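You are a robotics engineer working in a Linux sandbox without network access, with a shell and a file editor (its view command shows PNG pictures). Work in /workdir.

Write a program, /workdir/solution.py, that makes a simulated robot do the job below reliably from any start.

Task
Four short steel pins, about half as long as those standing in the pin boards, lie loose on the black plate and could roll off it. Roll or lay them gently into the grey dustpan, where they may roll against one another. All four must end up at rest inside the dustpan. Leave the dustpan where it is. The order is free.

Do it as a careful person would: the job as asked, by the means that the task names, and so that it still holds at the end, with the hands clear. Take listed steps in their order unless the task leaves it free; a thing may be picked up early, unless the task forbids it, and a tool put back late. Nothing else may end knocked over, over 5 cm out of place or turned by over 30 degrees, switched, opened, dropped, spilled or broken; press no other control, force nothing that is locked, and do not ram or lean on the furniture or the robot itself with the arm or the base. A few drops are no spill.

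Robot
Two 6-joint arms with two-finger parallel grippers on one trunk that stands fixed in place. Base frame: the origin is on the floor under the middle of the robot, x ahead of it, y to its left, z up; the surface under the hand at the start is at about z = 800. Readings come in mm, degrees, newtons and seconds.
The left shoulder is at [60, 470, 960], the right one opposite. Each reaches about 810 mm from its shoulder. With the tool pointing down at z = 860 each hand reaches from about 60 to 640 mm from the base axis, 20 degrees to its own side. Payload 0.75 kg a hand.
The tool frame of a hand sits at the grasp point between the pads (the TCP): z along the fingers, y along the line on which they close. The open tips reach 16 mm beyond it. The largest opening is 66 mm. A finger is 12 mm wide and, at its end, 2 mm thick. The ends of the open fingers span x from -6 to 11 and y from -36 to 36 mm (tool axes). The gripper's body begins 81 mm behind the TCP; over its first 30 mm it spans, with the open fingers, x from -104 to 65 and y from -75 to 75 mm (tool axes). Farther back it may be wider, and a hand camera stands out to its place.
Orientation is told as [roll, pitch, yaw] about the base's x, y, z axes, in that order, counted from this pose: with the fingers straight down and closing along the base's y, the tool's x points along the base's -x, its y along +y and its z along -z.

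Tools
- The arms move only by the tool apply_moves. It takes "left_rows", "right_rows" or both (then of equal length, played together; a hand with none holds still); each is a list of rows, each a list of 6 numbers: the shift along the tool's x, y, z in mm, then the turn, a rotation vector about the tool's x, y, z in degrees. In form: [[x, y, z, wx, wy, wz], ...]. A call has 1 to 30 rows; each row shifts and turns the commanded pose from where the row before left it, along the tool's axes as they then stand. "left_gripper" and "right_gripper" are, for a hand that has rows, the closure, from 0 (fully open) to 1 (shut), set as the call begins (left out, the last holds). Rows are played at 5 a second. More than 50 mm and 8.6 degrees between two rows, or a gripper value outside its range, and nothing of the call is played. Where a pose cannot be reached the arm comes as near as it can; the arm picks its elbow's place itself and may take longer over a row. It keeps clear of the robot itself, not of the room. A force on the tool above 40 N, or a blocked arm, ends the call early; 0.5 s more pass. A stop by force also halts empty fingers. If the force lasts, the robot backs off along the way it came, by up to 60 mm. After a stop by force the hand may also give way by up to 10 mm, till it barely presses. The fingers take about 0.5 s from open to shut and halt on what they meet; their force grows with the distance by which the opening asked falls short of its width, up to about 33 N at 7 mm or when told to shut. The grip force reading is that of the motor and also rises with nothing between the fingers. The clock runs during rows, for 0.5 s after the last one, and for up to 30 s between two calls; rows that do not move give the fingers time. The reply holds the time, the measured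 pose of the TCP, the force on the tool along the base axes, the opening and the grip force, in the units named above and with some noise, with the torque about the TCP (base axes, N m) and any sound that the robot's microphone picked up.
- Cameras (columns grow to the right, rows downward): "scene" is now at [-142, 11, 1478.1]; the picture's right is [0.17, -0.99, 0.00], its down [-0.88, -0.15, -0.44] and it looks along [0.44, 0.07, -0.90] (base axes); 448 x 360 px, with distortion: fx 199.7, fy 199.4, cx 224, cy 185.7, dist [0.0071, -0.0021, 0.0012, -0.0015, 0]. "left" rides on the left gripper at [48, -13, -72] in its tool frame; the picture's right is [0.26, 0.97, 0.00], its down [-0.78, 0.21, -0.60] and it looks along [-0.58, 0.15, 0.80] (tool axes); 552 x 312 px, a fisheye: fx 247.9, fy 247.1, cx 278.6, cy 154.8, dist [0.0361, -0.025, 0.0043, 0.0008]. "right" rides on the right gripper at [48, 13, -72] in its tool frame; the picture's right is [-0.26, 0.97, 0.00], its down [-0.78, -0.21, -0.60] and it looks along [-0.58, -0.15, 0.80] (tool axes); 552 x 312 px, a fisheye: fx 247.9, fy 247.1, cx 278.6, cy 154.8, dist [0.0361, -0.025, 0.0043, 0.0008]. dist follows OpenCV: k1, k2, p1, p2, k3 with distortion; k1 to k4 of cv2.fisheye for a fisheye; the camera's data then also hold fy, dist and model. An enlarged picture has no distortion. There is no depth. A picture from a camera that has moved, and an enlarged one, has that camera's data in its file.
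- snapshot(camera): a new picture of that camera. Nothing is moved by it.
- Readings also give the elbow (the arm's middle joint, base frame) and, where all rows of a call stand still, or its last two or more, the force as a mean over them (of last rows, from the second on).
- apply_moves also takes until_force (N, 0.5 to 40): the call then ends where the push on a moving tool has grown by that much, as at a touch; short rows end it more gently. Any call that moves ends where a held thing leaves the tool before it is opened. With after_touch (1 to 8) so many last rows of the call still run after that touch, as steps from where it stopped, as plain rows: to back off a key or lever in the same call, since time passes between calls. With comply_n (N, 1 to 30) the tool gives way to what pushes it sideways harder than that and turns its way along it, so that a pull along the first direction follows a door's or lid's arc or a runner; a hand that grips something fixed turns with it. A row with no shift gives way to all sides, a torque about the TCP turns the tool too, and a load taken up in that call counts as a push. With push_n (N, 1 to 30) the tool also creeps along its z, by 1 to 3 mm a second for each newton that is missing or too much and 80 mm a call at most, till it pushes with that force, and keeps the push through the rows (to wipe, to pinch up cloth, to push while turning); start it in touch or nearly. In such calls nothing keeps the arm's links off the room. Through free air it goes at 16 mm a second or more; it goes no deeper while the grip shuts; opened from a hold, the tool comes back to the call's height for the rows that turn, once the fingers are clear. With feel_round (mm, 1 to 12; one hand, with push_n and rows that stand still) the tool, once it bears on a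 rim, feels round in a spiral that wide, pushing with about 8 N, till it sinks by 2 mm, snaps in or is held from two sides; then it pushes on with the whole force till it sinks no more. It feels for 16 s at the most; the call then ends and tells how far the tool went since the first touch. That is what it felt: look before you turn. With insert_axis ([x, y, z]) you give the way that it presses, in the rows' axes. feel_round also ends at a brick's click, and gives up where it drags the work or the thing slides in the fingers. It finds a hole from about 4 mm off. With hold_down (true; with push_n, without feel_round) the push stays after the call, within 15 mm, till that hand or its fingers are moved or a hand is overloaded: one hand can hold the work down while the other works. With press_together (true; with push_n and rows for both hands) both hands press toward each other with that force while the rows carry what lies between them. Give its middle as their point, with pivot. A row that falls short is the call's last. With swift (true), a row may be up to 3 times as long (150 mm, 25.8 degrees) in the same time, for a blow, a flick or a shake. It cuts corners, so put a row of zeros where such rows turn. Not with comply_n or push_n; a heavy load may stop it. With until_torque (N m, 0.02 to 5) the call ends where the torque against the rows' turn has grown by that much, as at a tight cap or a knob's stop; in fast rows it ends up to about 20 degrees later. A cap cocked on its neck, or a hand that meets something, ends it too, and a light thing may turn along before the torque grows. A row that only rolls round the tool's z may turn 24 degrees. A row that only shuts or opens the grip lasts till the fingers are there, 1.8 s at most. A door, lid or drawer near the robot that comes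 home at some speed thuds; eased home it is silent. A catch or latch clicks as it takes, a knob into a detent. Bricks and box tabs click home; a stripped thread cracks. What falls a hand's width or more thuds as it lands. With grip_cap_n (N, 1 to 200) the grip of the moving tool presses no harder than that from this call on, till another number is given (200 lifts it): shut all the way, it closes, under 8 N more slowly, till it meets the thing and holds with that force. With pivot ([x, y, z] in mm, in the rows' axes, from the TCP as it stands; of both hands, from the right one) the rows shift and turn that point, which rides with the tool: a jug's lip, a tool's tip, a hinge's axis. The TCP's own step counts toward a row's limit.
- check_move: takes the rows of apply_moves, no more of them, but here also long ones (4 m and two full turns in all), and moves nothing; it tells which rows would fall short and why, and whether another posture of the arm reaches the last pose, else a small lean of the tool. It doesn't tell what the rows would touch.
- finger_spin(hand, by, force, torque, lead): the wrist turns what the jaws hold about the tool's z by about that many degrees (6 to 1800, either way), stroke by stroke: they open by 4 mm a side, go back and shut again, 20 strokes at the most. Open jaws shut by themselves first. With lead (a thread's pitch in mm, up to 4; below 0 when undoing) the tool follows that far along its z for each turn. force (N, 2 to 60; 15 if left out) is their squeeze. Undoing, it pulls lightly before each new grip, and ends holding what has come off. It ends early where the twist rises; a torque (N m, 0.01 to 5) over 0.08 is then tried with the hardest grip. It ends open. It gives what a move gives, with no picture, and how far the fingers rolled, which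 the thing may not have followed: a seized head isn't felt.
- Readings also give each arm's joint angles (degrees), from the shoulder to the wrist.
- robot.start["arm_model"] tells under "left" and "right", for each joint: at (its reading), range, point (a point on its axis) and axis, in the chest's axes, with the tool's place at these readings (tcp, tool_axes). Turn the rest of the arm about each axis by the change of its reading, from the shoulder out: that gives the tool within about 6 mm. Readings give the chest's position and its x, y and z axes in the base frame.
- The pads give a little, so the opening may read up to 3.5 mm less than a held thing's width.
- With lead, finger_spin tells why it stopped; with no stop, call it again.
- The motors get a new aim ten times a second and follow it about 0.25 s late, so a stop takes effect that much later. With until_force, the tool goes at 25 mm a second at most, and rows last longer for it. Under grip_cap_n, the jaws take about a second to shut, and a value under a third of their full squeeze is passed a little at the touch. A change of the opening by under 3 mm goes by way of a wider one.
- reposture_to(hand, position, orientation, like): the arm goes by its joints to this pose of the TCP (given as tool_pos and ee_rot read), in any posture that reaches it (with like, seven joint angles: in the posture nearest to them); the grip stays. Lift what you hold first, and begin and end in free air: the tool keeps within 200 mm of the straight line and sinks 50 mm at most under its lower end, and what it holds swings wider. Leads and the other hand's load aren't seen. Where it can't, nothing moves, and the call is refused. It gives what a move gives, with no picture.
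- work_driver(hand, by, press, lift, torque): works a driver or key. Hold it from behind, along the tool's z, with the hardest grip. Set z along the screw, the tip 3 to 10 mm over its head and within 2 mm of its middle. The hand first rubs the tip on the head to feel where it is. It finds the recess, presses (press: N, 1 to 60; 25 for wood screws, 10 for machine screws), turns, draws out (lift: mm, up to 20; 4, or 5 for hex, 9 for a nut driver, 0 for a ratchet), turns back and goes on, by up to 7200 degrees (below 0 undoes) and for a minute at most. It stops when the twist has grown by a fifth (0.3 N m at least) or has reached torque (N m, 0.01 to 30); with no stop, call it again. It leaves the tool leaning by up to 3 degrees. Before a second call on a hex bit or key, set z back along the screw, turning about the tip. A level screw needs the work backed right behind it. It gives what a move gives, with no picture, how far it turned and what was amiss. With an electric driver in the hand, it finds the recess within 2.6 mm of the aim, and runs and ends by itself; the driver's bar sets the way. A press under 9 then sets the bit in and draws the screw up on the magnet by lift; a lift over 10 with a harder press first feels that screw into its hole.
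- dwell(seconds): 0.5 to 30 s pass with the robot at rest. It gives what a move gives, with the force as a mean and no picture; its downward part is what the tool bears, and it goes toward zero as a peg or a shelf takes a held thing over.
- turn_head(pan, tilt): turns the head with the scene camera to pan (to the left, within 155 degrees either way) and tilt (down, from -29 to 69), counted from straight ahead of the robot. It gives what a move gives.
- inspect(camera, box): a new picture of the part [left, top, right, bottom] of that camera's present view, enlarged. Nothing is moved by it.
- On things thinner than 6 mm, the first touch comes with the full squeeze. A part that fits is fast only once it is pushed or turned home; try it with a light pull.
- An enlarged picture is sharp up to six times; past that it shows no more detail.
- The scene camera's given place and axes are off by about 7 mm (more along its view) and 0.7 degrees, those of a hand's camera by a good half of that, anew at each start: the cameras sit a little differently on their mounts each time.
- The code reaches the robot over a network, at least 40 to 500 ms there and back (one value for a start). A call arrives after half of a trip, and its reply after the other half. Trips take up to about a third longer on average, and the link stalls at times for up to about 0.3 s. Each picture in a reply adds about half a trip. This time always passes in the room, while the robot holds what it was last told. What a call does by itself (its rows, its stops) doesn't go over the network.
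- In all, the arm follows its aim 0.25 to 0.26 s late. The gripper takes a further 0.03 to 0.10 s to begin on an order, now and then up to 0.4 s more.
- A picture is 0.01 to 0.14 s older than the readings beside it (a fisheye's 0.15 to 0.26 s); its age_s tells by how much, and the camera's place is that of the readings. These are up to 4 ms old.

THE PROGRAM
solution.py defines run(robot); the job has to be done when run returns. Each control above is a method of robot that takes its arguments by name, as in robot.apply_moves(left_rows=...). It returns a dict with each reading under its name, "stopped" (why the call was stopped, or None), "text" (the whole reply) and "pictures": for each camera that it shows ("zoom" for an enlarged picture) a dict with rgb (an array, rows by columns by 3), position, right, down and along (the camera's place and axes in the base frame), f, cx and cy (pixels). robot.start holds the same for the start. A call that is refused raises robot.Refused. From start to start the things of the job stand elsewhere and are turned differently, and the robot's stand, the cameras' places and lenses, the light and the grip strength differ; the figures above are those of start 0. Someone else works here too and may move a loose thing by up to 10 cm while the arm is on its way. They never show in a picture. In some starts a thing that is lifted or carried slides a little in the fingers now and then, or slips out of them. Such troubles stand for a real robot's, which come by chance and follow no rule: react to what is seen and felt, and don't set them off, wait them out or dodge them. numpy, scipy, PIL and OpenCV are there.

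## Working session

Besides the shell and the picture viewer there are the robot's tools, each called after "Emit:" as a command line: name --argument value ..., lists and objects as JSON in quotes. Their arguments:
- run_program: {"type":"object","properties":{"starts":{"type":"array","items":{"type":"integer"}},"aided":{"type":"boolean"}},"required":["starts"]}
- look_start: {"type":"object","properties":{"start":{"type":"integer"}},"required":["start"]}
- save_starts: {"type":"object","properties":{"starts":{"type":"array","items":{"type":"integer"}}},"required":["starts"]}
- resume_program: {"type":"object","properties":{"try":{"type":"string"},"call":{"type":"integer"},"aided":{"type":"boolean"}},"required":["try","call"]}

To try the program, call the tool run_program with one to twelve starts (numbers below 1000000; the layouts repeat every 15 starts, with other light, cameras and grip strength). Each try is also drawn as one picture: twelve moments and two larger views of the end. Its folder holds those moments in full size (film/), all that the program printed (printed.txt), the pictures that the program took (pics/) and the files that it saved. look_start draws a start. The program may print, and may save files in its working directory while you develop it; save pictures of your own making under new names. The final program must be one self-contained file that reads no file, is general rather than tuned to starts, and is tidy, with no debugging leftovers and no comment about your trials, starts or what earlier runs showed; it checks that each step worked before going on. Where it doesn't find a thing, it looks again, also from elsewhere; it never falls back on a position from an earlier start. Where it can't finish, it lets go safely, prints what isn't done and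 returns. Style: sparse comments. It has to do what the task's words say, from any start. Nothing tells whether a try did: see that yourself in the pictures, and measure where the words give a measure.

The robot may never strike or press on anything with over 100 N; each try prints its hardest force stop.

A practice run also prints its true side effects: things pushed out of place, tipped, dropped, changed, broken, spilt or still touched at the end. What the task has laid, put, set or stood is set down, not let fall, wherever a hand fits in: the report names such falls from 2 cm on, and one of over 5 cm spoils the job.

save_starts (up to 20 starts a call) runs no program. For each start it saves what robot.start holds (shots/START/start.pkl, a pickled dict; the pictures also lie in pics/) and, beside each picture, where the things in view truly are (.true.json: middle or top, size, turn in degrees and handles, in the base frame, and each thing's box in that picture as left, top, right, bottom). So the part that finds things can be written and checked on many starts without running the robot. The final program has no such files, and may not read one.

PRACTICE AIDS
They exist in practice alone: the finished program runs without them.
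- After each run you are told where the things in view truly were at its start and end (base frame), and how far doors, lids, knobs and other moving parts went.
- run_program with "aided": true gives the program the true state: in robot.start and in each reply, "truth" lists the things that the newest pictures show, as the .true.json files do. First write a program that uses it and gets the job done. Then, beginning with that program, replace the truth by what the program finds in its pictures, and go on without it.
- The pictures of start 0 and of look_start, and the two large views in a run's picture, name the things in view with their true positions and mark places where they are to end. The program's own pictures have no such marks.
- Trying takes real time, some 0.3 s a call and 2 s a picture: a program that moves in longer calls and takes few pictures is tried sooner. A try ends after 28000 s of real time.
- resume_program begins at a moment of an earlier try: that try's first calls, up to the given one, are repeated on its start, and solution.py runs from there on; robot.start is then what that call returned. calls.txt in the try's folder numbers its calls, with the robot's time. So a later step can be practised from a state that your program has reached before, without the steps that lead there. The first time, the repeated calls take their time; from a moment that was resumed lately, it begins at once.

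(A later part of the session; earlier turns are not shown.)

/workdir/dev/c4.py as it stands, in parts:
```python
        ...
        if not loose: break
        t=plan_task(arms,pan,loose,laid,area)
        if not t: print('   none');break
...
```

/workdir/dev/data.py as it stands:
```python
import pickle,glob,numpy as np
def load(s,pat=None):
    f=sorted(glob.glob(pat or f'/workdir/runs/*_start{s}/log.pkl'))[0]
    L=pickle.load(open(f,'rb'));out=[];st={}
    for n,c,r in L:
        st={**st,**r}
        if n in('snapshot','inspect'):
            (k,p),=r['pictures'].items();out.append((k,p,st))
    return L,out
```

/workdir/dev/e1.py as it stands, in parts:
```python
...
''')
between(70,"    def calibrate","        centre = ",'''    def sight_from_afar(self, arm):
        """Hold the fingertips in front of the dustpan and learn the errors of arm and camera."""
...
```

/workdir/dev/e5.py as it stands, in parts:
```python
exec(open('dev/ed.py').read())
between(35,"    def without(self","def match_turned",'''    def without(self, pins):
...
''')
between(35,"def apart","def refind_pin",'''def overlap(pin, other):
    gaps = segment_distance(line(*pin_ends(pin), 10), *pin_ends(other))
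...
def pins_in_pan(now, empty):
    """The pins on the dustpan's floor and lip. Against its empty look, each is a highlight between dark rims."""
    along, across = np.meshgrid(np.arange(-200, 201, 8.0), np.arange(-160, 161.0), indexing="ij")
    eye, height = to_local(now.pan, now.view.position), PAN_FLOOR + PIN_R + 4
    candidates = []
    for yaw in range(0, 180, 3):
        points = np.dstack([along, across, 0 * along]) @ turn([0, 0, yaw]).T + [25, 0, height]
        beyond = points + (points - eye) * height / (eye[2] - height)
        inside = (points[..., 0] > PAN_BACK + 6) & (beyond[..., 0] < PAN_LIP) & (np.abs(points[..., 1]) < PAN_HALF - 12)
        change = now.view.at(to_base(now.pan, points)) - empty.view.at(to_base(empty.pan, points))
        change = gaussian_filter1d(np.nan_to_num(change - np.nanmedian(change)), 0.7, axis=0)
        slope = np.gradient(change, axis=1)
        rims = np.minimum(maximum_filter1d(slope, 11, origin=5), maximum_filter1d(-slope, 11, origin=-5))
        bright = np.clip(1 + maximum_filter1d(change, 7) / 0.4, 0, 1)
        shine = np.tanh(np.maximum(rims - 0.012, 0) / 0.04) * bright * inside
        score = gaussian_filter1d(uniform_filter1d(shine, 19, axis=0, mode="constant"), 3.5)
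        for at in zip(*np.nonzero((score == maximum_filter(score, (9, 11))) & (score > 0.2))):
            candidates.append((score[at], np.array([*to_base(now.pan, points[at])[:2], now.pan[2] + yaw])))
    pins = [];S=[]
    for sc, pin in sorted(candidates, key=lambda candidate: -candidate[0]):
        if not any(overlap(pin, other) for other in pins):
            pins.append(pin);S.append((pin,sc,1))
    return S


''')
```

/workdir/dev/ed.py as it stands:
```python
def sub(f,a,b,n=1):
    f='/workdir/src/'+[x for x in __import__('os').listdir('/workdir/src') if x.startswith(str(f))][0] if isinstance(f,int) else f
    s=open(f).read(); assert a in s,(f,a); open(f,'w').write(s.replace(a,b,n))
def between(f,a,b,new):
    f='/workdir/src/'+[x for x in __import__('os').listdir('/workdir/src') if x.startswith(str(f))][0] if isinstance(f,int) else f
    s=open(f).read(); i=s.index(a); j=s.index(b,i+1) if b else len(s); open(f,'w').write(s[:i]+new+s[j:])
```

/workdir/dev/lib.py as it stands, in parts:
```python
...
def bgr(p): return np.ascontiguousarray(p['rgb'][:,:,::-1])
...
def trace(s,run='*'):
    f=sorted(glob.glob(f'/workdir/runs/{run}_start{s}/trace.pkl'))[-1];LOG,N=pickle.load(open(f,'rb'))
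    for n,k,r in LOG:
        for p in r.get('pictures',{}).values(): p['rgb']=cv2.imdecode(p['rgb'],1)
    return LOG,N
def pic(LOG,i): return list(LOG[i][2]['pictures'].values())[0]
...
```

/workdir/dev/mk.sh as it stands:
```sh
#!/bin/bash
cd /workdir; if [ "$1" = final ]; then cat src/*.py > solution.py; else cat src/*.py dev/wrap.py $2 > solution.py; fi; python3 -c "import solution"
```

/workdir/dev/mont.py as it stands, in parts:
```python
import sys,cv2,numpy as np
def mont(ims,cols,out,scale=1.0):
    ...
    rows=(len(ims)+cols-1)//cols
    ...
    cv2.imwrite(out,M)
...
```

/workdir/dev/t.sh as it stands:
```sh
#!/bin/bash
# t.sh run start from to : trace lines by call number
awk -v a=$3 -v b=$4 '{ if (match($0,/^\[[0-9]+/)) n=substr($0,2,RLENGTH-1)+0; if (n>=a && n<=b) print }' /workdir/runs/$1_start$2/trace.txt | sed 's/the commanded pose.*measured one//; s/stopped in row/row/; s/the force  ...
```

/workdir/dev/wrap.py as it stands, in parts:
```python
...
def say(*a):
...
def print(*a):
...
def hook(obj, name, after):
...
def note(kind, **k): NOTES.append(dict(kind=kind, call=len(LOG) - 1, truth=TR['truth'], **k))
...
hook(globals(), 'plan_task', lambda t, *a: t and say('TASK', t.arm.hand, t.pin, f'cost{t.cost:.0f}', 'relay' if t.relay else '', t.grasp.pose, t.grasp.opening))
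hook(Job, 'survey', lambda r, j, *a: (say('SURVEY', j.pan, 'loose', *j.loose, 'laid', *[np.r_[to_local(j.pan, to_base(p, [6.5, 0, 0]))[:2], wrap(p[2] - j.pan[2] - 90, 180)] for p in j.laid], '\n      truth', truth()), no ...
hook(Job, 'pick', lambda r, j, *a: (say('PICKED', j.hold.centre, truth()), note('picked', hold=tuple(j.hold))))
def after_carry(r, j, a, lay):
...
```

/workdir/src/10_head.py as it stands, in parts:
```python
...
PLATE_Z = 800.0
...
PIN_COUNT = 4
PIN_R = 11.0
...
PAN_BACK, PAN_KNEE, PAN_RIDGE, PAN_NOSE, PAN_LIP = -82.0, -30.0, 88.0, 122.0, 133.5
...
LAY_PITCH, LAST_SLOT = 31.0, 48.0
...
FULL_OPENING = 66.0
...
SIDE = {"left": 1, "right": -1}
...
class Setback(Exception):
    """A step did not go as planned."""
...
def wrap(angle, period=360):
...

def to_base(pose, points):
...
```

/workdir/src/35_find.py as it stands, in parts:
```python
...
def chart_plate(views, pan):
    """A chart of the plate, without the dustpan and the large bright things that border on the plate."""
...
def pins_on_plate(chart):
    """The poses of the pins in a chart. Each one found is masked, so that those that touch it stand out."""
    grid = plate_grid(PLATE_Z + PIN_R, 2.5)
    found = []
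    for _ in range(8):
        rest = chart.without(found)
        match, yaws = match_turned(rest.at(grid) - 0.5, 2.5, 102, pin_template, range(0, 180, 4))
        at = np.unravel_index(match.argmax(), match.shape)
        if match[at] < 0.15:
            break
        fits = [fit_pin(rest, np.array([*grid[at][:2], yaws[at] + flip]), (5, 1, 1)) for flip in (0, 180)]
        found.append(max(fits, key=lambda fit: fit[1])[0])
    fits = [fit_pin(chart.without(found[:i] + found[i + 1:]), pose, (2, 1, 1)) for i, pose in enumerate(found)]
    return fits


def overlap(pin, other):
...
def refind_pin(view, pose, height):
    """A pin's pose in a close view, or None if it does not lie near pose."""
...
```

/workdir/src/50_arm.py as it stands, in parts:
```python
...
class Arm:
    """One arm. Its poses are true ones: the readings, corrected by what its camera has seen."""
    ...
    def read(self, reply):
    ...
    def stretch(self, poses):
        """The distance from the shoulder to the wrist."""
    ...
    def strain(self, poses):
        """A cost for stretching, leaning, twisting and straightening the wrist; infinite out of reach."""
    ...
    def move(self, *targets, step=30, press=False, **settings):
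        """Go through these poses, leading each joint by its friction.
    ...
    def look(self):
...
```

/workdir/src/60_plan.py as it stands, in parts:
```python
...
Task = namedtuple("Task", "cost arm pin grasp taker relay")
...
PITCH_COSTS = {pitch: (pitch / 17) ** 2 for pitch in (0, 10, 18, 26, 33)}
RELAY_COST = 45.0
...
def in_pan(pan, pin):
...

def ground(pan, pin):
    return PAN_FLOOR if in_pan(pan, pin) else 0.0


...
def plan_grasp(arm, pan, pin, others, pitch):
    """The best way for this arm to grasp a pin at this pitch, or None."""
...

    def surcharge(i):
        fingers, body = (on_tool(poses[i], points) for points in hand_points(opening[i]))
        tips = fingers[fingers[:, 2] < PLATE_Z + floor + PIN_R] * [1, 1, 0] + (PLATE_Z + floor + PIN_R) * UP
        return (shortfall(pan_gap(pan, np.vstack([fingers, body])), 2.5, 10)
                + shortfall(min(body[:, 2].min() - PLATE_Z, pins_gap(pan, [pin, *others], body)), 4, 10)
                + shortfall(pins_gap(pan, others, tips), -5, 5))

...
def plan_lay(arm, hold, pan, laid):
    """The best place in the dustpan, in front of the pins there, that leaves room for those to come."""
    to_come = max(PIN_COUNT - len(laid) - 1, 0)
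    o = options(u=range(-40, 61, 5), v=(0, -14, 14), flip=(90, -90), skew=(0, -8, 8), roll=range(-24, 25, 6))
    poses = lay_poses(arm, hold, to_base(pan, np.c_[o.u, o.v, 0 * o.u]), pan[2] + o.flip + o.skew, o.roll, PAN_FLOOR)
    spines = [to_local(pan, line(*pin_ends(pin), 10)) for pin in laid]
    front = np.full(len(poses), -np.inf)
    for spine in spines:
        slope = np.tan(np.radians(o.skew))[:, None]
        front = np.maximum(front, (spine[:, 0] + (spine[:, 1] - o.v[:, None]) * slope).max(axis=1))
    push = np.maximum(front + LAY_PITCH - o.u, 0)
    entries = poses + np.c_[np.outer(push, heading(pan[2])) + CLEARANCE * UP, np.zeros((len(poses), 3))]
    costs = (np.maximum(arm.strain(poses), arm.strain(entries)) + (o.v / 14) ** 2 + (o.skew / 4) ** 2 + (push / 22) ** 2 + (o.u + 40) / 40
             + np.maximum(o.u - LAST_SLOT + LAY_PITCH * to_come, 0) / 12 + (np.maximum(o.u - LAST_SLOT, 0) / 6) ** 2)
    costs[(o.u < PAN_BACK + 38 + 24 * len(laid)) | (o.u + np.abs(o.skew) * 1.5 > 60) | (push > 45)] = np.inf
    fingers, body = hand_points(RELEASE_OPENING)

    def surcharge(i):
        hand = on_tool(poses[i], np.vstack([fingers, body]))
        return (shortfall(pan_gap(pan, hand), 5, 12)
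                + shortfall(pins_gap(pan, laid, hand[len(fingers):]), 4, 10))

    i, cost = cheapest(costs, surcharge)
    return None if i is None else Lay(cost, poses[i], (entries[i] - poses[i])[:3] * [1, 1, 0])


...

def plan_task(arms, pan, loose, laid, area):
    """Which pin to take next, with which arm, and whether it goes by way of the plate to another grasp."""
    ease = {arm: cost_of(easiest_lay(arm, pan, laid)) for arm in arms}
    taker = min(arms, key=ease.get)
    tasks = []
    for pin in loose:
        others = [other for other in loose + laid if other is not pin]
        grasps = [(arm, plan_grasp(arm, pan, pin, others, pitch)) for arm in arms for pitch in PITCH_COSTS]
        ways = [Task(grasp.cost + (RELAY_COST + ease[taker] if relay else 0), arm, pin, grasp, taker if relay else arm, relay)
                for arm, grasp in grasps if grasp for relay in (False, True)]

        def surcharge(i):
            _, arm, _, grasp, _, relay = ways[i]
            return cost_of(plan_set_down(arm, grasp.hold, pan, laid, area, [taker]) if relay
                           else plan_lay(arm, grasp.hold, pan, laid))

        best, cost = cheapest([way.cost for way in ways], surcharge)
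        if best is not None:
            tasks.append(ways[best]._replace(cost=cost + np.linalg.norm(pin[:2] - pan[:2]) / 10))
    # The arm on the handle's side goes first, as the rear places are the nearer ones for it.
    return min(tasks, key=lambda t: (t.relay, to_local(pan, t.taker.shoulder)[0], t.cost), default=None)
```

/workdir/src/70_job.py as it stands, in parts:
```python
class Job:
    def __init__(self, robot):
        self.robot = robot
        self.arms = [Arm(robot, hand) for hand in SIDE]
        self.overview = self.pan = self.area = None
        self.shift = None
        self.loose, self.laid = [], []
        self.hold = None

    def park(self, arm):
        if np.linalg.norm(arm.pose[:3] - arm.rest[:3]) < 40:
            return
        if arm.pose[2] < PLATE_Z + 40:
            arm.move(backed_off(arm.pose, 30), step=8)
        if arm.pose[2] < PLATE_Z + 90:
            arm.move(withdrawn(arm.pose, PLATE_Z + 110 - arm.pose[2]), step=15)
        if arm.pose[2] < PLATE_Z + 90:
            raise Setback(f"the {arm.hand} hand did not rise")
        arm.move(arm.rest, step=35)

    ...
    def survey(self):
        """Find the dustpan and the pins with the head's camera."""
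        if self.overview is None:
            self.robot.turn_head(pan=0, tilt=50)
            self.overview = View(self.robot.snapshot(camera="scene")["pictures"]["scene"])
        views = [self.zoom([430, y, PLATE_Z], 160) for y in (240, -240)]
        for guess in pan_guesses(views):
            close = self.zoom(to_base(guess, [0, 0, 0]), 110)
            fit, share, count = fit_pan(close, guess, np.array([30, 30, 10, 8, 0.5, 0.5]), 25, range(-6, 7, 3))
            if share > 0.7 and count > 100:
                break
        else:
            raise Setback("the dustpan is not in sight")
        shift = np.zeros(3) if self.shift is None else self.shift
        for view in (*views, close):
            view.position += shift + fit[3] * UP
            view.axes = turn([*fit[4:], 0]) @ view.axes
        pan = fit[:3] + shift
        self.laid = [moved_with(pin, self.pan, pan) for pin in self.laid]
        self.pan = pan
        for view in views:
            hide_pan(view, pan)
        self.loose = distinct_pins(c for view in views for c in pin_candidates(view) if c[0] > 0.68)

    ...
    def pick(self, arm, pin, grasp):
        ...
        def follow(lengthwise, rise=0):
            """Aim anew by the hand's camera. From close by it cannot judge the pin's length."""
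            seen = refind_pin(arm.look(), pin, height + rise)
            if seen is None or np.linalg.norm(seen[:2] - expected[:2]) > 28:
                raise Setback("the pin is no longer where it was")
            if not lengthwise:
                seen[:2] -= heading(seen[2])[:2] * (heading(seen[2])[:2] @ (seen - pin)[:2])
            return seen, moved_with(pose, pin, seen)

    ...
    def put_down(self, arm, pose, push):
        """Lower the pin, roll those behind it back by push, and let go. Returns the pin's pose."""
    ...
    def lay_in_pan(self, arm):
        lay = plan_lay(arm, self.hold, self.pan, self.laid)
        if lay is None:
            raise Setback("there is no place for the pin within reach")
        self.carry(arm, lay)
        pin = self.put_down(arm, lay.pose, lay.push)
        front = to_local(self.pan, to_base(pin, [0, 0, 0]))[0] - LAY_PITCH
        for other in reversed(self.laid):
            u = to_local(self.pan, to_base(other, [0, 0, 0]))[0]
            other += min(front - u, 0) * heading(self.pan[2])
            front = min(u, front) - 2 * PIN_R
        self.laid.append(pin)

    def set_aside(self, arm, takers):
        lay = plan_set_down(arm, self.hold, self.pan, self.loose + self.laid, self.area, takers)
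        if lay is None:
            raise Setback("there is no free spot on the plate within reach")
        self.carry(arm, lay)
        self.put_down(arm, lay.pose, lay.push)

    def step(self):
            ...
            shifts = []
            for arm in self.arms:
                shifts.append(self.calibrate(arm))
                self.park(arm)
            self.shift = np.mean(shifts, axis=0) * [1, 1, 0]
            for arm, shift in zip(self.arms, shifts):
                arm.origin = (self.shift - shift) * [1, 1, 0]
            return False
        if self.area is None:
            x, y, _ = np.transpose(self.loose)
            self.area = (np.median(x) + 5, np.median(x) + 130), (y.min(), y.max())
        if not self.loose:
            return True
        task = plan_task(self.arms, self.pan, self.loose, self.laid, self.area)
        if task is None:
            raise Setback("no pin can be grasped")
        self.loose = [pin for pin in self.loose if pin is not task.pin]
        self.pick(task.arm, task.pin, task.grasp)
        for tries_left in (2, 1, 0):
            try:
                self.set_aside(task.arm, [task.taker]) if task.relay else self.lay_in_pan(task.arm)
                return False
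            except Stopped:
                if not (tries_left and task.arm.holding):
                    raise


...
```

```bash
cd /workdir; cat > dev/e6.py <<'E'
exec(open('dev/ed.py').read())
sub(35,"""(9, 11))) & (score > 0.2))""","""(9, 11))) & (score > 0.36))""")
between(35,"    pins = [];S=[]","def refind_pin",'''    pins = []
    for _, pin in sorted(candidates, key=lambda candidate: -candidate[0]):
        if not any(overlap(pin, other) for other in pins):
            pins.append(pin)
    return pins


''')
sub(35,"""for i, pose in enumerate(found)]
    return fits
""","""for i, pose in enumerate(found)]
    return [pose for pose, score, seen in sorted(fits, key=lambda fit: -fit[1]) if score > 0.64 and seen > 0.4]
""")
between(60,"    spines = [to_local(pan, line","    entries = ",'''    entry, behind = o.u, 0
    for ends in sorted((to_local(pan, pin_ends(pin)) for pin in laid), key=lambda ends: ends[:, 0].min()):
        reach = ends[:, :1] + (ends[:, 1:2] - o.v) * np.tan(np.radians(o.skew))
        passed = entry > reach.min(axis=0) - LAY_PITCH
        entry, behind = np.where(passed, np.maximum(entry, reach.max(axis=0) + LAY_PITCH), entry), behind + passed
    push = entry - o.u
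''')
sub(60,"24 * len(laid))","24 * behind)")
sub(60,"def ground(pan, pin):",'''def well_inside(pan, pin):
    u, v, _ = to_local(pan, pin_ends(pin)).T
    return PAN_BACK < u.mean() < 66 and u.max() < PAN_NOSE and abs(v.mean()) < 95


def ground(pan, pin):''')
sub(60,"def plan_task(arms, pan, loose, laid, area):","def plan_task(arms, pan, loose, laid, area, failed):")
between(60,"    tasks = []","        def surcharge",'''
    def failures(pin):
        return [(task.arm, task.grasp.hold.pitch) for task in failed if overlap(task.pin, pin)]

    tasks = []
    for pin in loose:
        others = [other for other in loose + laid if other is not pin]
        grasps = [(arm, plan_grasp(arm, pan, pin, others, pitch)) for arm in arms for pitch in PITCH_COSTS]
        ways = [Task(grasp.cost + 15 * failures(pin).count((arm, grasp.hold.pitch)) + relay * (RELAY_COST + ease[taker]),
                     arm, pin, grasp, taker if relay else arm, relay)
                for arm, grasp in grasps if grasp for relay in (False, True)]

''')
sub(60,"relay * (RELAY_COST + ease[taker])","(RELAY_COST + ease[taker] if relay else 0)")
sub(60,"key=lambda t: (t.relay, to_local","key=lambda t: (len(failures(t.pin)) // 2, t.relay, to_local")
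between(70,"class Job:","    def park",'''Sight = namedtuple("Sight", "view pan")


class Job:
    def __init__(self, robot):
        self.robot = robot
        self.arms = [Arm(robot, hand) for hand in SIDE]
        self.gazes = itertools.cycle([(0, 50), (0, 58), (12, 46), (-12, 46)])
        self.overview = self.empty = self.pan = self.shift = self.area = self.hold = None
        self.loose, self.laid, self.failed = [], [], []
        self.all_seen = False

''')
sub(70,'''            self.robot.turn_head(pan=0, tilt=50)
''','''            pan, tilt = next(self.gazes)
            self.robot.turn_head(pan=pan, tilt=tilt)
''')
sub(70,'''        else:
            raise Setback("the dustpan is not in sight")''','''        else:
            self.overview = None
            raise Setback("the dustpan is not in sight")''')
between(70,"        pan = fit[:3] + shift","    def sight_from_afar",'''        self.pan = fit[:3] + shift
        self.empty = self.empty or Sight(close, self.pan)
        self.take_stock(pins_on_plate(chart_plate(views, self.pan)), pins_in_pan(Sight(close, self.pan), self.empty))

    def take_stock(self, outside, inside):
        """Sort the pins seen into loose and laid ones. One may lie hidden behind the dustpan's back wall."""
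        inside = [pin for pin in inside if not any(overlap(pin, other) for other in outside)]
        pins = (outside + inside)[:PIN_COUNT]
        self.loose = [pin for pin in pins if not well_inside(self.pan, pin)]
        laid = [pin for pin in pins if well_inside(self.pan, pin)]
        expected = min(len(self.laid), PIN_COUNT - len(self.loose))
        if len(laid) < expected and to_local(self.pan, self.overview.position)[0] < 4 * PAN_BACK:
            laid.append(np.array([*to_base(self.pan, [PAN_BACK + PIN_R + 3, 0, 0])[:2], self.pan[2] + 90]))
        self.all_seen = len(laid) == PIN_COUNT
        self.laid = laid if len(laid) >= expected else self.laid[-expected:]

    def search(self):
        """Look for pins with the hands' cameras, also where the dustpan hides the plate from the head."""
        for arm in self.arms:
            for x, y in ((250, 400), (430, 400), (460, 150), (250, 120)):
                pose = np.array([x, y * SIDE[arm.hand], PLATE_Z + 220, -20 * SIDE[arm.hand], 0, -8])
                if not self.loose and np.isfinite(arm.strain(pose)):
                    arm.move(pose, opening=FULL_OPENING, step=35)
                    self.loose = pins_on_plate(chart_plate([arm.look()], self.pan))
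            self.park(arm)

''')
sub(70,'''            seen = refind_pin(arm.look(), pin, height + rise)
''','''            if in_pan(self.pan, expected):
                return pin, pose
            seen = refind_pin(arm.look(), pin, height + rise)
''')
between(70,"        pin = self.put_down(arm, lay.pose","    def set_aside",'''        self.laid.append(self.put_down(arm, lay.pose, lay.push))

''')
between(70,"        if self.area is None:","        for tries_left",'''        if not self.loose and not self.all_seen:
            self.search()
        if not self.loose:
            if self.all_seen:
                return True
            self.overview = None
            raise Setback("a pin is not in sight")
        if self.area is None:
            x, y, _ = np.transpose(self.loose)
            self.area = (np.median(x) + 5, np.median(x) + 130), (min(y.min(), -200), max(y.max(), 200))
        task = plan_task(self.arms, self.pan, self.loose, self.laid, self.area, self.failed)
        if task is None:
            raise Setback("no pin can be grasped")
        self.loose = [pin for pin in self.loose if pin is not task.pin]
        self.failed.append(task)
        self.pick(task.arm, task.pin, task.grasp)
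        self.failed.pop()
''')
E
python3 dev/e6.py; sed -i 's/plan_task(arms,pan,loose,laid,area)/plan_task(arms,pan,loose,laid,area,[])/' dev/c4.py
python3 - <<'E'
exec(open('/workdir/dev/ed.py').read())
sub('/workdir/dev/wrap.py',"to_local(j.pan, to_base(p, [6.5, 0, 0]))","to_local(j.pan, to_base(p, [0, 0, 0]))")
sub('/workdir/dev/wrap.py',"hook(Job, 'pick',","hook(Arm, 'touch_down', lambda r, a, t, h: (say(f'   touch {r:.1f}'), note('touch', r=r, holding=a.holding, hand=a.hand, stretch=a.stretch(a.pose))))\nhook(Job, 'pick',")
E
dev/mk.sh; python3 dev/c4.py 0 8 | cut -c1-150
```

```text
0 [473. -88.  -5.]
   l   c64 g5.8 w44.0 r10.0 lay [-95.  24.  33.] [-5.  0.] push0 st554/560 len528 hmax58 >48:59
   r   c29 g1.3 w44.0 r0.0 lay [85.  0. 18.] [ 0. -0.] push26 st518/543 len503 hmax46 >48:0
   r   c33 g0.4 w44.0 r0.0 lay [ 85. -12.  10.] [15.  0.] push16 st518/540 len501 hmax46 >48:0
   l R c98 g0.0 w44.0 r0.0 lay [15.  0.  0.] [301.3  69. ] push0 st472/474 len261 hmax20 >48:0
   r   c29 g2.8 w44.0 r0.0 lay [85.  0. 26.] [40. -0.] push6 st530/555 len362 hmax66 >48:141
   6.7s
8 [536.  17. -27.]
   l   c53 g1.2 w44.0 r0.0 lay [-117.   24.   18.] [-5. 14.] push0 st555/558 len463 hmax66 >48:158
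   r   c55 g6.0 w44.0 r-10.0 lay [ 63. -18.  33.] [0. 0.] push26 st552/563 len454 hmax46 >48:0
   r   c63 g12.0 w44.0 r-20.0 lay [ 63. -12.  33.] [ 30. -14.] push1 st551/556 len467 hmax46 >48:0
   l R c110 g1.6 w44.0 r0.0 lay [-45.   0.  18.] [350.9 -45.9] push0 st535/538 len395 hmax84 >48:176
   r   c53 g9.3 w44.0 r-10.0 lay [ 63. -24.  33.] [ 45. -14.] push16 st558/566 len518 hmax46 >48:0
   8.3s
```

Emit:
run_program --starts '[0,4,10,11]' --aided true

```text
start 0: the program ran to its end; ended at 297 s after 163 calls; force stops 0; side effects: none; picture: runs/014_start0/film.png
truly, at the start (base frame, mm): short locating pin middle [306.0, 250.0, 811.0], turned -90.0 degrees; dustpan top [473.0, -88.0, 805.0], turned -5.0 degrees; short locating pin middle [305.0, -250.0, 811.0], turned -90.0 degrees; short locating pin middle [306.0, 330.0, 811.0], turned -90.0 degrees; short locating pin middle [305.0, -330.0, 811.0], turned -90.0 degrees; dustpan middle [435.0, -85.0, 832.0], turned -5.0 degrees; locating pin middle [693.0, -197.0, 1010.0], turned -90.0 degrees
truly, at the end (base frame, mm): short locating pin middle [446.0, -74.0, 815.0], turned 175.0 degrees; dustpan top [472.0, -88.0, 805.0], turned -5.0 degrees; short locating pin middle [412.0, -84.0, 814.0], turned -178.0 degrees; short locating pin middle [522.0, -85.0, 815.0], turned -5.0 degrees; short locating pin middle [483.0, -99.0, 815.0], turned -5.0 degrees; marker pen middle [550.0, -420.0, 809.0], turned -90.0 degrees
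truly, parts that move: long blank flange turns from -100 (shut) to 100 (open) degrees: 0 at the start, 0 to 0 on the way, 0 at the end; long blank flange turns from -100 (shut) to 100 (open) degrees: -0 at the start, -0 to -0 on the way, -0 at the end; long blank flange turns from -100 (shut) to 100 (open) degrees: -0 at the start, -0 to -0 on the way, -0 at the end
[163] All four pins lie in the dustpan.
[163] END pan[472. -88.  -5.] in(-27,12,15) in(-60,-1,14 a7) in(50,7,15) in(12,-10,15) maxF 33

start 4: the program ran to its end; ended at 337 s after 205 calls; force stops 3, the hardest at 51 N; side effects: none; picture: runs/014_start4/film.png
truly, at the start (base frame, mm): short locating pin middle [306.0, 300.0, 811.0], turned -90.0 degrees; dustpan top [365.0, 140.0, 805.0], turned 179.0 degrees; short locating pin middle [306.0, -200.0, 811.0], turned -90.0 degrees; short locating pin middle [306.0, 380.0, 811.0], turned -90.0 degrees; short locating pin middle [306.0, -280.0, 811.0], turned -90.0 degrees; dustpan middle [403.0, 139.0, 832.0], turned 179.0 degrees; locating pin middle [693.0, -147.0, 1010.0], turned -90.0 degrees
truly, at the end (base frame, mm): short locating pin middle [371.0, 132.0, 815.0], turned 174.0 degrees; dustpan top [362.0, 140.0, 805.0], turned 179.0 degrees; short locating pin middle [428.0, 124.0, 814.0], turned -4.0 degrees; short locating pin middle [325.0, 134.0, 815.0], turned 178.0 degrees; short locating pin middle [397.0, 124.0, 814.0], turned 174.0 degrees; dustpan middle [400.0, 139.0, 832.0], turned 179.0 degrees; marker pen middle [550.0, -370.0, 809.0], turned -90.0 degrees
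[98] Looking again: stopped in row 14 (left hand): the held thing left the tool; the commanded pose is now the measured one.
[140] Looking again: stopped in row 2 (left hand): the force on the tool passed its limit at 42 N (the readings are from after the stop); the commanded pose is now the measured one.
[156] Looking again: stopped in row 2 (left hand): the force on the tool passed its limit at 51 N (the readings are from after the stop); the commanded pose is now the measured one.
[172] Looking again: stopped in row 2 (left hand): the force on the tool passed its limit at 46 N (the readings are from after the stop); the commanded pose is now the measured one.
[205] All four pins lie in the dustpan.
[205] END pan[362. 140. 179.] in(-9,8,15 a-5) in(-66,15,14 a-3) in(37,7,15 a-1) in(-35,15,14 a-5) maxF 40

start 10: the program ran to its end; ended at 296 s after 190 calls; force stops 0; side effects: none; picture: runs/014_start10/film.png
truly, at the start (base frame, mm): short locating pin middle [406.0, 250.0, 811.0], turned -90.0 degrees; dustpan top [533.0, -38.0, 805.0], turned -105.0 degrees; short locating pin middle [405.0, -250.0, 811.0], turned -90.0 degrees; short locating pin middle [406.0, 330.0, 811.0], turned -90.0 degrees; short locating pin middle [405.0, -330.0, 811.0], turned -90.0 degrees; dustpan middle [543.0, -1.0, 832.0], turned -105.0 degrees
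truly, at the end (base frame, mm): short locating pin middle [563.0, 23.0, 814.0], turned 75.0 degrees; dustpan top [533.0, -40.0, 805.0], turned -105.0 degrees; short locating pin middle [542.0, -19.0, 815.0], turned 75.0 degrees; short locating pin middle [539.0, 6.0, 814.0], turned 75.0 degrees; short locating pin middle [528.0, -77.0, 815.0], turned -105.0 degrees
[36] Looking again: stopped in row 1 (left hand): the held thing left the tool; the commanded pose is now the measured one.
[45] Looking again: the pin is no longer where it was.
[98] Looking again: the pin does not come down.
[190] All four pins lie in the dustpan.
[190] END pan[ 533.  -40. -105.] in(-69,13,14) in(-23,3,15) in(-46,-6,14) in(37,5,15) maxF 35

start 11: the program ran to its end; ended at 227 s after 141 calls; force stops 0; side effects: none; picture: runs/014_start11/film.png
truly, at the start (base frame, mm): short locating pin middle [406.0, 250.0, 811.0], turned -90.0 degrees; dustpan top [555.0, 3.0, 805.0], turned -95.0 degrees; short locating pin middle [406.0, -250.0, 811.0], turned -90.0 degrees; short locating pin middle [406.0, 330.0, 811.0], turned -90.0 degrees; short locating pin middle [406.0, -330.0, 811.0], turned -90.0 degrees; dustpan middle [558.0, 41.0, 832.0], turned -95.0 degrees
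truly, at the end (base frame, mm): short locating pin middle [545.0, 33.0, 814.0], turned 85.0 degrees; dustpan top [554.0, 2.0, 805.0], turned -95.0 degrees; short locating pin middle [544.0, -23.0, 815.0], turned -95.0 degrees; short locating pin middle [560.0, 5.0, 815.0], turned 85.0 degrees; short locating pin middle [544.0, -45.0, 815.0], turned -95.0 degrees
[24] Looking again: the pin is no longer where it was.
[141] All four pins lie in the dustpan.
[141] END pan[554.   2. -95.] in(-30,-12,14) in(26,-8,15) in(-4,6,15) in(48,-6,15) maxF 29
```

```bash
cd /workdir; dev/t.sh 014 4 90 104 200; echo ...; dev/t.sh 014 4 128 141 200; echo ...; dev/t.sh 014 4 176 190 170
```

```text
[90 158s] move l [294.6 301.4 817.1 -1.8 0. 10. ] err [ 0.6 0.1 -0.2 0.3 0.2 -0.2] F8 Fz7 w38.8 
[91 159s] move l [294.6 301.4 813.6 -1.8 0. 10. ] err [0.8 0.1 2.9 0.2 0.1 0. ] F24 Fz24 w38.5 
[92 161s] move l [294.6 301.4 810.1 -1.8 0. 10. ] err [1. 0.2 6.3 0.2 0.1 0.1] F40 Fz39 w38.5 
[92 161s] touch -0.7
[93 162s] move l [294.6 301.4 819.4 -1.8 0. 10. ] err [-0.9 1. -2.3 0.1 0.4 -0.5] F12 Fz-12 w38.9 
[94 163s] move l [294.6 301.4 819.4 -1.8 0. 10. ] err [ 2.7 -1.1 1.9 0.2 -0.4 0.5] F14 Fz-6 w38.9 
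[95 163s] refind [318.8 297.4 -0.8] exp [292.8 298.9 -1.8]
[96 165s] grip 0 20.8 pan[362. 140. 179.] (387,294,11 a-1) in(-30,12,14 a-1) (306,380,11) in(14,11,15 a-1)
[96 165s] PICKED [ 6.4 -0. 10.1] pan[362. 140. 179.] (387,294,11 a-1) in(-30,12,14 a-1) (306,380,11) in(14,11,15 a-1)
[97 167s] move l [297.3 300.5 842.1 -1.6 -0.3 10.6] err [-3.2 2.3 -3. -0.2 0.2 -0.5] F14 Fz-14 w20.8 
[98 170s] STOP row 14 (left hand): the held thing left the tool; [297.2 364.9 865.9 -48.5 -0.6 10.8] F [0.5, 1.3, 1.4] st249 pan[362. 140. 179.] (384,292,11 a-19) in(-30,12,14 a-1) (306,380,11) in(14,
[98 170s] >>> Looking again: row 14 (left hand): the held thing left the tool; .
[99 172s] move l [292. 371.5 910. -48.5 -0.6 10.8] err [-1.8 -1.7 -0.1 0.2 0.6 0.2] F11 Fz-11 w0.2 
[100 175s] move l [ 190. 430. 1060. 0. 0. 0.] err [-2.4 -2.1 0.1 -0.6 -0.3 -0.1] F11 Fz-10 w0.2 
[103 175s] SURVEY [ 363.1 141.4 -181.1] loose [380.2 294.6 338.5] [300. 383.1 -0.5] laid [-28. 16. 0.] [15. 16. 0.] 
 truth pan[362. 140. 179.] (384,292,11 a-19) in(-30,12,14 a-1) (306,380,11) in(14,11,15 a-1)
[103 175s] TASK left [380.2 294.6 338.5] cost26 [371.9 302.5 821. -21.5 -10. 18. ] 39.0
[104 180s] move l [377.3 316.2 904.7 -21.5 -10. 18. ] err [ 4.6 6.3 -0.7 0.5 0.6 0.3] F13 Fz0 w39.2 
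...
[130 224s] SURVEY [ 363.1 141.7 -181.2] loose [300. 383.5 -0.8] laid [-63. 20.6 -3. ] [17. 0. 0.] [-13.1 18. -3. ] 
 truth pan[362. 140. 179.] in(16,6,15) in(-66,15,14 a-3) (306,380,11) in(-15,14,15 a-5)
[130 224s] TASK left [300. 383.5 -0.8] cost27 [302.7 383.5 816. -0.8 0. 0. ] 44.0
[131 229s] move l [302.7 383.5 901. -0.8 0. 0. ] err [ 2. 5.1 0.5 0.4 -0.2 0.2] F12 Fz-0 w44.0 
[132 229s] refind [292.5 383.2 -0.8] exp [300. 383.5 -0.8]
[133 231s] move l [295.2 383.2 848. -0.8 0. 0. ] err [ 2.5 0.4 0.7 0.1 -0.1 0.3] F8 Fz8 w44.0 
[134 231s] refind [292.5 383.6 -0.5] exp [292.5 383.2 -0.8]
[135 234s] move l [295.2 383.6 832. -0.5 0. 0. ] err [ 0.3 -0.5 -0.2 -0. 0.3 -0.3] F8 Fz8 w44.0 
[136 235s] move l [295.2 383.6 823. -0.5 0. 0. ] err [ 0. 0. 0. -0.2 -0.1 -0.3] F7 Fz7 w44.0 
[137 236s] move l [295.2 383.6 819.5 -0.5 0. 0. ] err [ 0.1 0.5 -0. -0.2 -0.1 -0.2] F8 Fz7 w44.0 
[138 237s] move l [295.2 383.6 816. -0.5 0. 0. ] err [-0.2 0.5 -0.1 -0.2 -0.1 -0.3] F7 Fz7 w44.0 
[139 238s] move l [295.2 383.6 812.5 -0.5 0. 0. ] err [-0.3 0.6 2.7 -0.2 -0.1 -0.2] F26 Fz26 w44.4 
[140 240s] STOP row 2 (left hand): the force on the tool passed its limit at 42 N (the readings are from after the [294.8 384.2 815.3 -0.6 -0.3 -0.3] F [-3.4, -1.0, 3.4] st257 pan[362. 140. 179.] in(1
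[140 240s] >>> Looking again: row 2 (left hand): the force on the tool passed its limit at 42 N (the readings are from after the stop); .
[141 242s] move l [294.8 384.3 845.3 -0.6 -0.3 -0.3] err [-0.8 0.2 0.4 -0.1 0.1 -0. ] F11 Fz-11 w43.9 
...
[178 288s] SURVEY [ 363.2 141.7 -181.2] loose [300. 383.5 -0.8] laid [-63. 20.6 -3. ] [17. -0. 0.] [-13.1 18. -3. ] 
 truth pan[362. 140. 179.] in(16,6,15) in(-66,15,14 a-3) (306,380,11) in(-15,14,15 a-5)
[178 288s] TASK left [300. 383.5 -0.8] cost37 [295.8 378.5 824.8 -0.8 20. 26. ] 44.0
[179 293s] move l [295.4 349.5 904.6 -0.8 20. 26. ] err [ 4. -3.8 1.6 0.4 0. 0.2] F8 Fz7 w44.6 
[180 293s] refind [293.1 387.7 -0.5] exp [300. 383.5 -0.8]
[181 295s] move l [288.8 371.8 854.8 -0.5 20. 26. ] err [-0.7 -1.7 0.5 -0.1 -0.2 0.3] F8 Fz7 w44.6 
[182 295s] refind [297.1 387.3 0. ] exp [293.1 387.7 -0.5]
[183 297s] move l [288.9 382.3 840.8 0. 20. 26. ] err [-0. -0.1 0.5 0. 0.1 0.3] F9 Fz8 w44.6 
[184 299s] move l [288.9 382.3 831.8 0. 20. 26. ] err [ 0.4 0.7 0.3 0. -0. -0.2] F8 Fz8 w44.6 
[185 300s] move l [288.9 382.3 828.3 0. 20. 26. ] err [ 0.7 0.5 0.6 -0.2 -0. -0.2] F9 Fz8 w44.6 
[186 301s] move l [288.9 382.3 824.8 0. 20. 26. ] err [ 0.7 0.4 0.3 -0. 0.1 -0.3] F7 Fz7 w44.6 
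[187 302s] move l [288.9 382.3 821.3 0. 20. 26. ] err [ 0.9 0.2 3.2 -0. -0. -0.1] F24 Fz22 w43.5 
[187 302s] touch -0.3
[188 303s] move l [288.9 382.3 827.5 0. 20. 26. ] err [ 0.4 1.4 -1.2 -0.2 0.3 -0.2] F11 Fz-11 w44.6 
[189 303s] refind [290.1 391.1 0. ] exp [293.1 387.3 0. ]
[190 305s] grip 0 21.1 pan[362. 140. 179.] in(16,6,15) in(-66,15,14 a-3) (306,385,11) in(-15,14,15 a-5)
[190 305s] PICKED [ 4.7 0. 17.6] pan[362. 140. 179.] in(16,6,15) in(-66,15,14 a-3) (306,385,11) in(-15,14,15 a-5)
```

```bash
cd /workdir; dev/t.sh 014 4 78 89 200; python3 - <<'E'
exec(open('dev/lib.py').read())
L,N=trace(4,'014');ims=[]
for n in N:
    if n['kind']=='look' and (78<n['call']<97 or 130<n['call']<135):
        ims.append(bgr(pic(L,n['call'])));print(n['call'],[np.array(t['centre']) for t in n['truth'] if t['name'].startswith('short')])
while len(ims)%3: ims.append(0*ims[0])
cv2.imwrite('dev/m1.png',np.vstack([np.hstack(ims[i:i+3]) for i in range(0,len(ims),3)]))
E
```

```text
[80 143s] SURVEY [ 363.2 141.6 -181.2] loose [300. 302.9 -0.5] [300. 383.5 -0.8] laid [-28. 16. 0.] [15. 16. 0.] 
 truth pan[362. 140. 179.] (306,300,11) in(-30,12,14 a-1) (306,380,11) in(14,11,15 a-1)
[80 143s] TASK left [300. 302.9 -0.5] cost22 [301.7 305.4 817.1 -0.5 0. 10. ] 39.0
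[81 149s] move l [301.7 305.4 902.1 -0.5 0. 10. ] err [-2.3 -3.2 0.7 -0.2 0. 0.1] F13 Fz1 w38.8 
[82 149s] refind [293. 304.1 0.2] exp [300. 302.9 -0.5]
[83 151s] move l [294.7 306.6 849.1 0.2 0. 10. ] err [ 1.6 -2. 0.3 -0.3 -0.2 0.1] F7 Fz7 w38.8 
[84 151s] refind [318. 297.8 -2. ] exp [293. 304.1 0.2]
[85 152s] move l [294.6 301.1 849.1 -2. 0. 10. ] err [-0.5 1.2 -0.6 0.2 0.2 0.1] F9 Fz4 w38.8 
[86 152s] refind [319.3 298.1 -1.8] exp [292.8 298.7 -2. ]
[87 154s] move l [294.6 301.4 833.1 -1.8 0. 10. ] err [ 0.3 -1.8 1. -0.2 -0.3 -0. ] F8 Fz8 w38.8 
[88 156s] move l [294.6 301.4 824.1 -1.8 0. 10. ] err [ 0.8 0.2 -0.2 0.2 0.2 -0.2] F7 Fz7 w38.8 
[89 157s] move l [294.6 301.4 820.6 -1.8 0. 10. ] err [ 0.5 0.1 -0.1 0.1 0.1 -0.1] F8 Fz8 w38.8 
82 [array([306., 300., 811.]), array([392., 127., 814.]), array([306., 380., 811.]), array([348., 129., 815.])]
84 [array([387., 293., 811.]), array([392., 127., 814.]), array([306., 380., 811.]), array([348., 129., 815.])]
86 [array([387., 293., 811.]), array([392., 127., 814.]), array([306., 380., 811.]), array([348., 129., 815.])]
95 [array([387., 293., 811.]), array([392., 127., 814.]), array([306., 380., 811.]), array([348., 129., 815.])]
132 [array([346., 134., 815.]), array([428., 124., 814.]), array([306., 380., 811.]), array([377., 126., 815.])]
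134 [array([346., 134., 815.]), array([428., 124., 814.]), array([306., 380., 811.]), array([377., 126., 815.])]
```

View /workdir/dev/m1.png

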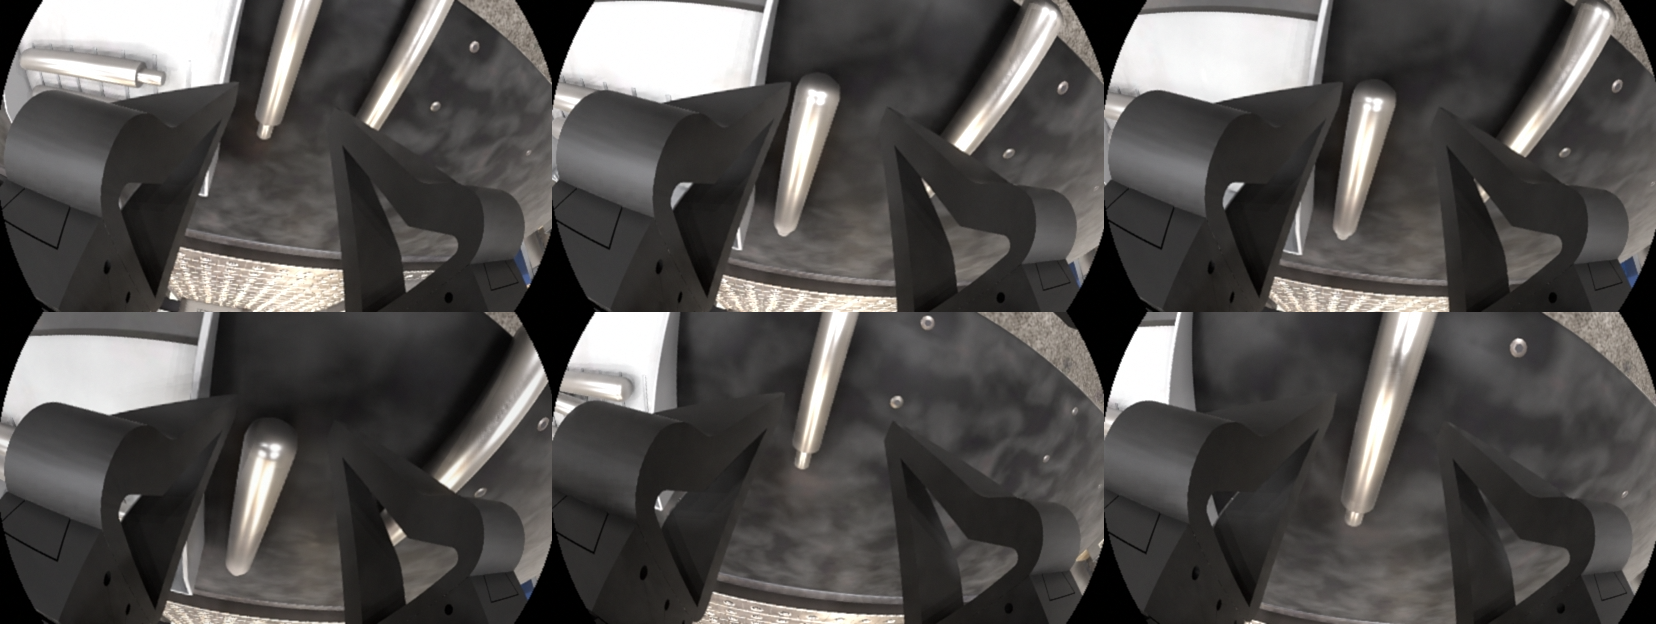

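```bash
cd /workdir; cat > dev/d1.py <<'E'
exec(open('dev/lib.py').read())
for f in sorted(glob.glob(f'runs/{sys.argv[1]}_start*/trace.pkl')):
    s=int(f.split('start')[1].split('/')[0]);L,N=pickle.load(open(f,'rb'))
    for i,n in enumerate(N):
        if n['kind']=='touch':
            M=[];j=i-1
            while N[j]['kind']=='move' and (not M or abs(N[j]['target'][2]-M[0]['target'][2]-3.5)<.01): M.insert(0,N[j]);j-=1
            print(s,n['call'],'H' if n['holding'] else '-',f"st{n['stretch']:.0f} r{n['r']:.1f} |",*[f"{m['pose'][2]-m['target'][2]:.1f}/{m['F'][2]:.0f}" for m in M])
E
python3 dev/d1.py 014 | sort -k3,3 -k4,4 | cut -c1-100; grep -h "sight\|CARRIED" runs/014_start1[01]/trace.txt | sed 's/  */ /g; s/pan\[[^]]*\]//' | cut -c1-150
```

```text
4 187 - st209 r-0.3 | 0.3/8 0.6/8 0.3/7 3.2/22
0 85 - st251 r0.3 | 1.1/7 0.9/8 0.7/7 3.8/25
4 59 - st259 r1.8 | 0.2/6 -0.5/7 2.2/12 5.3/25
4 92 - st267 r-0.7 | -0.2/7 -0.1/8 -0.2/7 2.9/24 6.3/39
0 29 - st271 r-0.2 | -1.0/7 -0.4/7 0.1/12 3.3/21
0 114 - st280 r-1.2 | -0.4/8 -0.7/7 -0.7/7 2.4/23 5.8/33
4 112 - st285 r-0.0 | 0.7/8 0.3/8 1.1/8 3.5/19
11 66 - st293 r-0.2 | 0.3/5 0.5/6 0.6/6 3.3/12
0 58 - st303 r-0.3 | 0.2/7 -0.4/8 -0.1/7 3.2/21
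4 29 - st303 r2.3 | -0.9/6 -0.6/6 2.3/15 5.8/22
10 88 - st306 r0.3 | -0.0/6 -0.9/6 0.6/9 3.8/16
11 122 - st314 r-1.1 | -0.1/7 -0.0/7 0.3/7 2.5/17 5.9/26
10 172 - st316 r0.1 | -0.1/6 -0.0/6 0.8/7 3.6/17
10 31 - st330 r0.2 | -0.5/6 -0.5/6 0.6/8 3.7/17
11 92 - st357 r-1.0 | -0.3/7 -0.2/6 -0.5/6 2.6/16 6.0/22
10 145 - st358 r0.1 | 0.0/7 -0.3/7 0.2/10 3.6/16
10 60 - st368 r-0.1 | 0.3/5 2.1/8 4.3/10 3.6/10 6.9/15
10 120 - st395 r1.1 | 0.4/4 0.5/6 1.1/8 4.6/12
11 38 - st397 r-0.1 | -0.2/4 -0.5/6 -0.1/6 3.4/12
0 141 - st527 r-2.2 | -1.1/4 0.2/5 -0.3/5 1.4/7 4.8/11
4 198 H st356 r0.4 | -0.7/3 0.1/5 3.4/12
4 123 H st384 r0.2 | -1.1/3 0.1/6 3.2/11
10 104 H st393 r3.3 | 0.1/4 2.9/8 6.3/13
0 124 H st471 r0.0 | 0.7/4 -0.2/3 3.0/11
0 156 H st504 r-1.1 | -0.8/1 2.7/6 6.0/8 6.1/7 8.9/7
0 97 H st514 r4.6 | 0.9/4 4.2/6 7.6/8
11 134 H st535 r3.7 | 0.4/3 3.6/4 7.0/8 10.2/9
0 69 H st536 r-3.2 | -0.4/4 -0.1/4 0.1/5 3.3/12
10 156 H st537 r6.5 | 2.7/5 5.8/10 9.5/11
10 183 H st538 r-3.5 | -1.8/3 0.0/4 0.8/4 3.2/6 6.5/8
11 76 H st539 r10.2 | 6.5/6 9.7/8
4 73 H st541 r-0.8 | -0.1/2 1.5/4 2.6/5 5.6/7 9.2/9
4 43 H st542 r-3.8 | -0.2/4 -0.8/4 0.8/5 2.9/5 6.2/7
11 105 H st544 r-6.0 | -1.6/3 -1.0/2 -0.5/5 0.6/4 4.0/7
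10 130 H st545 r8.0 | 4.3/6 7.5/7
0 42 H st547 r-0.3 | -0.1/2 1.9/4 2.7/4 6.2/7 9.7/9
11 50 H st550 r-3.7 | 1.1/4 1.8/5 1.2/3 2.9/3 6.3/6
10 72 H st553 r-0.2 | -0.2/4 2.5/6 3.1/6 6.4/8 9.8/9
10 98 H st554 r11.4 | 7.7/5 10.9/7
[9 13s] sight [ 527.3 -47.7 -105.6] exp [ 529.6 -52.7 -105.6] jerr [-0.5 0.1 -0.8 1.7 1.1 -2.7]
[11 16s] sight [ 537.9 -37.2 -105.6] exp [ 527.3 -47.7 -105.6] jerr [-0.6 0.3 -0.8 2.1 1.2 -3.3]
[14 22s] sight [ 532.6 -41.8 -105.6] exp [ 529.6 -52.7 -105.6] jerr [ 0.5 0.5 -1.3 -1.4 2.2 0. ]
[16 26s] sight [ 534.9 -37.6 -105.6] exp [ 532.6 -41.8 -105.6] jerr [ 0.3 0.5 -0.7 -1. 0.9 -0.4]
[66 99s] CARRIED believed [-1.1 -1.8 45.1]  in(-1,9,44 a-6 t87) (405,-250,11) (408,331,11 a5) (405,-330,11)
[94 144s] CARRIED believed [28.4 -2.8 48.1]  in(-1,13,15) (405,-250,11) in(29,6,45 a0 t85) (405,-330,11)
[100 160s] CARRIED believed [-144.4 -173.7 34.9]  in(-18,14,14 a-1) (405,-250,11) (412,146,29 a-1 t83) (405,-330,11)
[126 200s] CARRIED believed [ 11.6 -15.3 61.5]  in(-18,14,14 a-1) (405,-250,11) in(11,-7,60 a0 t89) (405,-330,11)
[151 239s] CARRIED believed [42.7 0.9 54.4]  in(-49,13,14 a-1) in(41,4,54) in(9,-6,15) (405,-330,11)
[177 280s] CARRIED believed [46.3 1.8 37.3]  in(-69,13,14 a-1) in(10,4,15) in(-42,-6,14) in(45,5,38 a-1)
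[9 13s] sight [555.1 4.1 -94.8] exp [545.3 1.8 -94.8] jerr [-0.3 -0.1 0.4 0.7 -0.6 2.3]
[11 16s] sight [557.4 6.2 -94.8] exp [555.1 4.1 -94.8] jerr [-0.3 -0.1 0.4 0.6 -0.5 2.8]
[14 23s] sight [553.5 -1.3 -94.8] exp [545.3 1.8 -94.8] jerr [ 0.9 0.5 -0.7 -2.6 1.1 2.8]
[16 27s] sight [555.2 2.3 -94.8] exp [553.5 -1.3 -94.8] jerr [ 0.8 0.5 -0.4 -2.6 0.5 2.7]
[44 72s] CARRIED believed [ -1.3 -15. 45.3]  in(-2,-12,45 a-4 t89) (406,-250,11) (406,330,11) (406,-330,11)
[72 118s] CARRIED believed [28.6 -1.4 46.8]  in(-1,-9,14) (406,-250,11) in(28,2,46 a1 t89) (406,-330,11)
[98 161s] CARRIED believed [ 42.8 -14. 36.6]  in(-29,-13,14) in(42,-10,39) in(6,5,15 a-1) (406,-330,11)
[128 208s] CARRIED believed [ 64. -14.8 52.1]  in(-30,-12,14) in(32,-9,15 a1) in(5,5,15 a-1) in(63,-10,55 a1)
```

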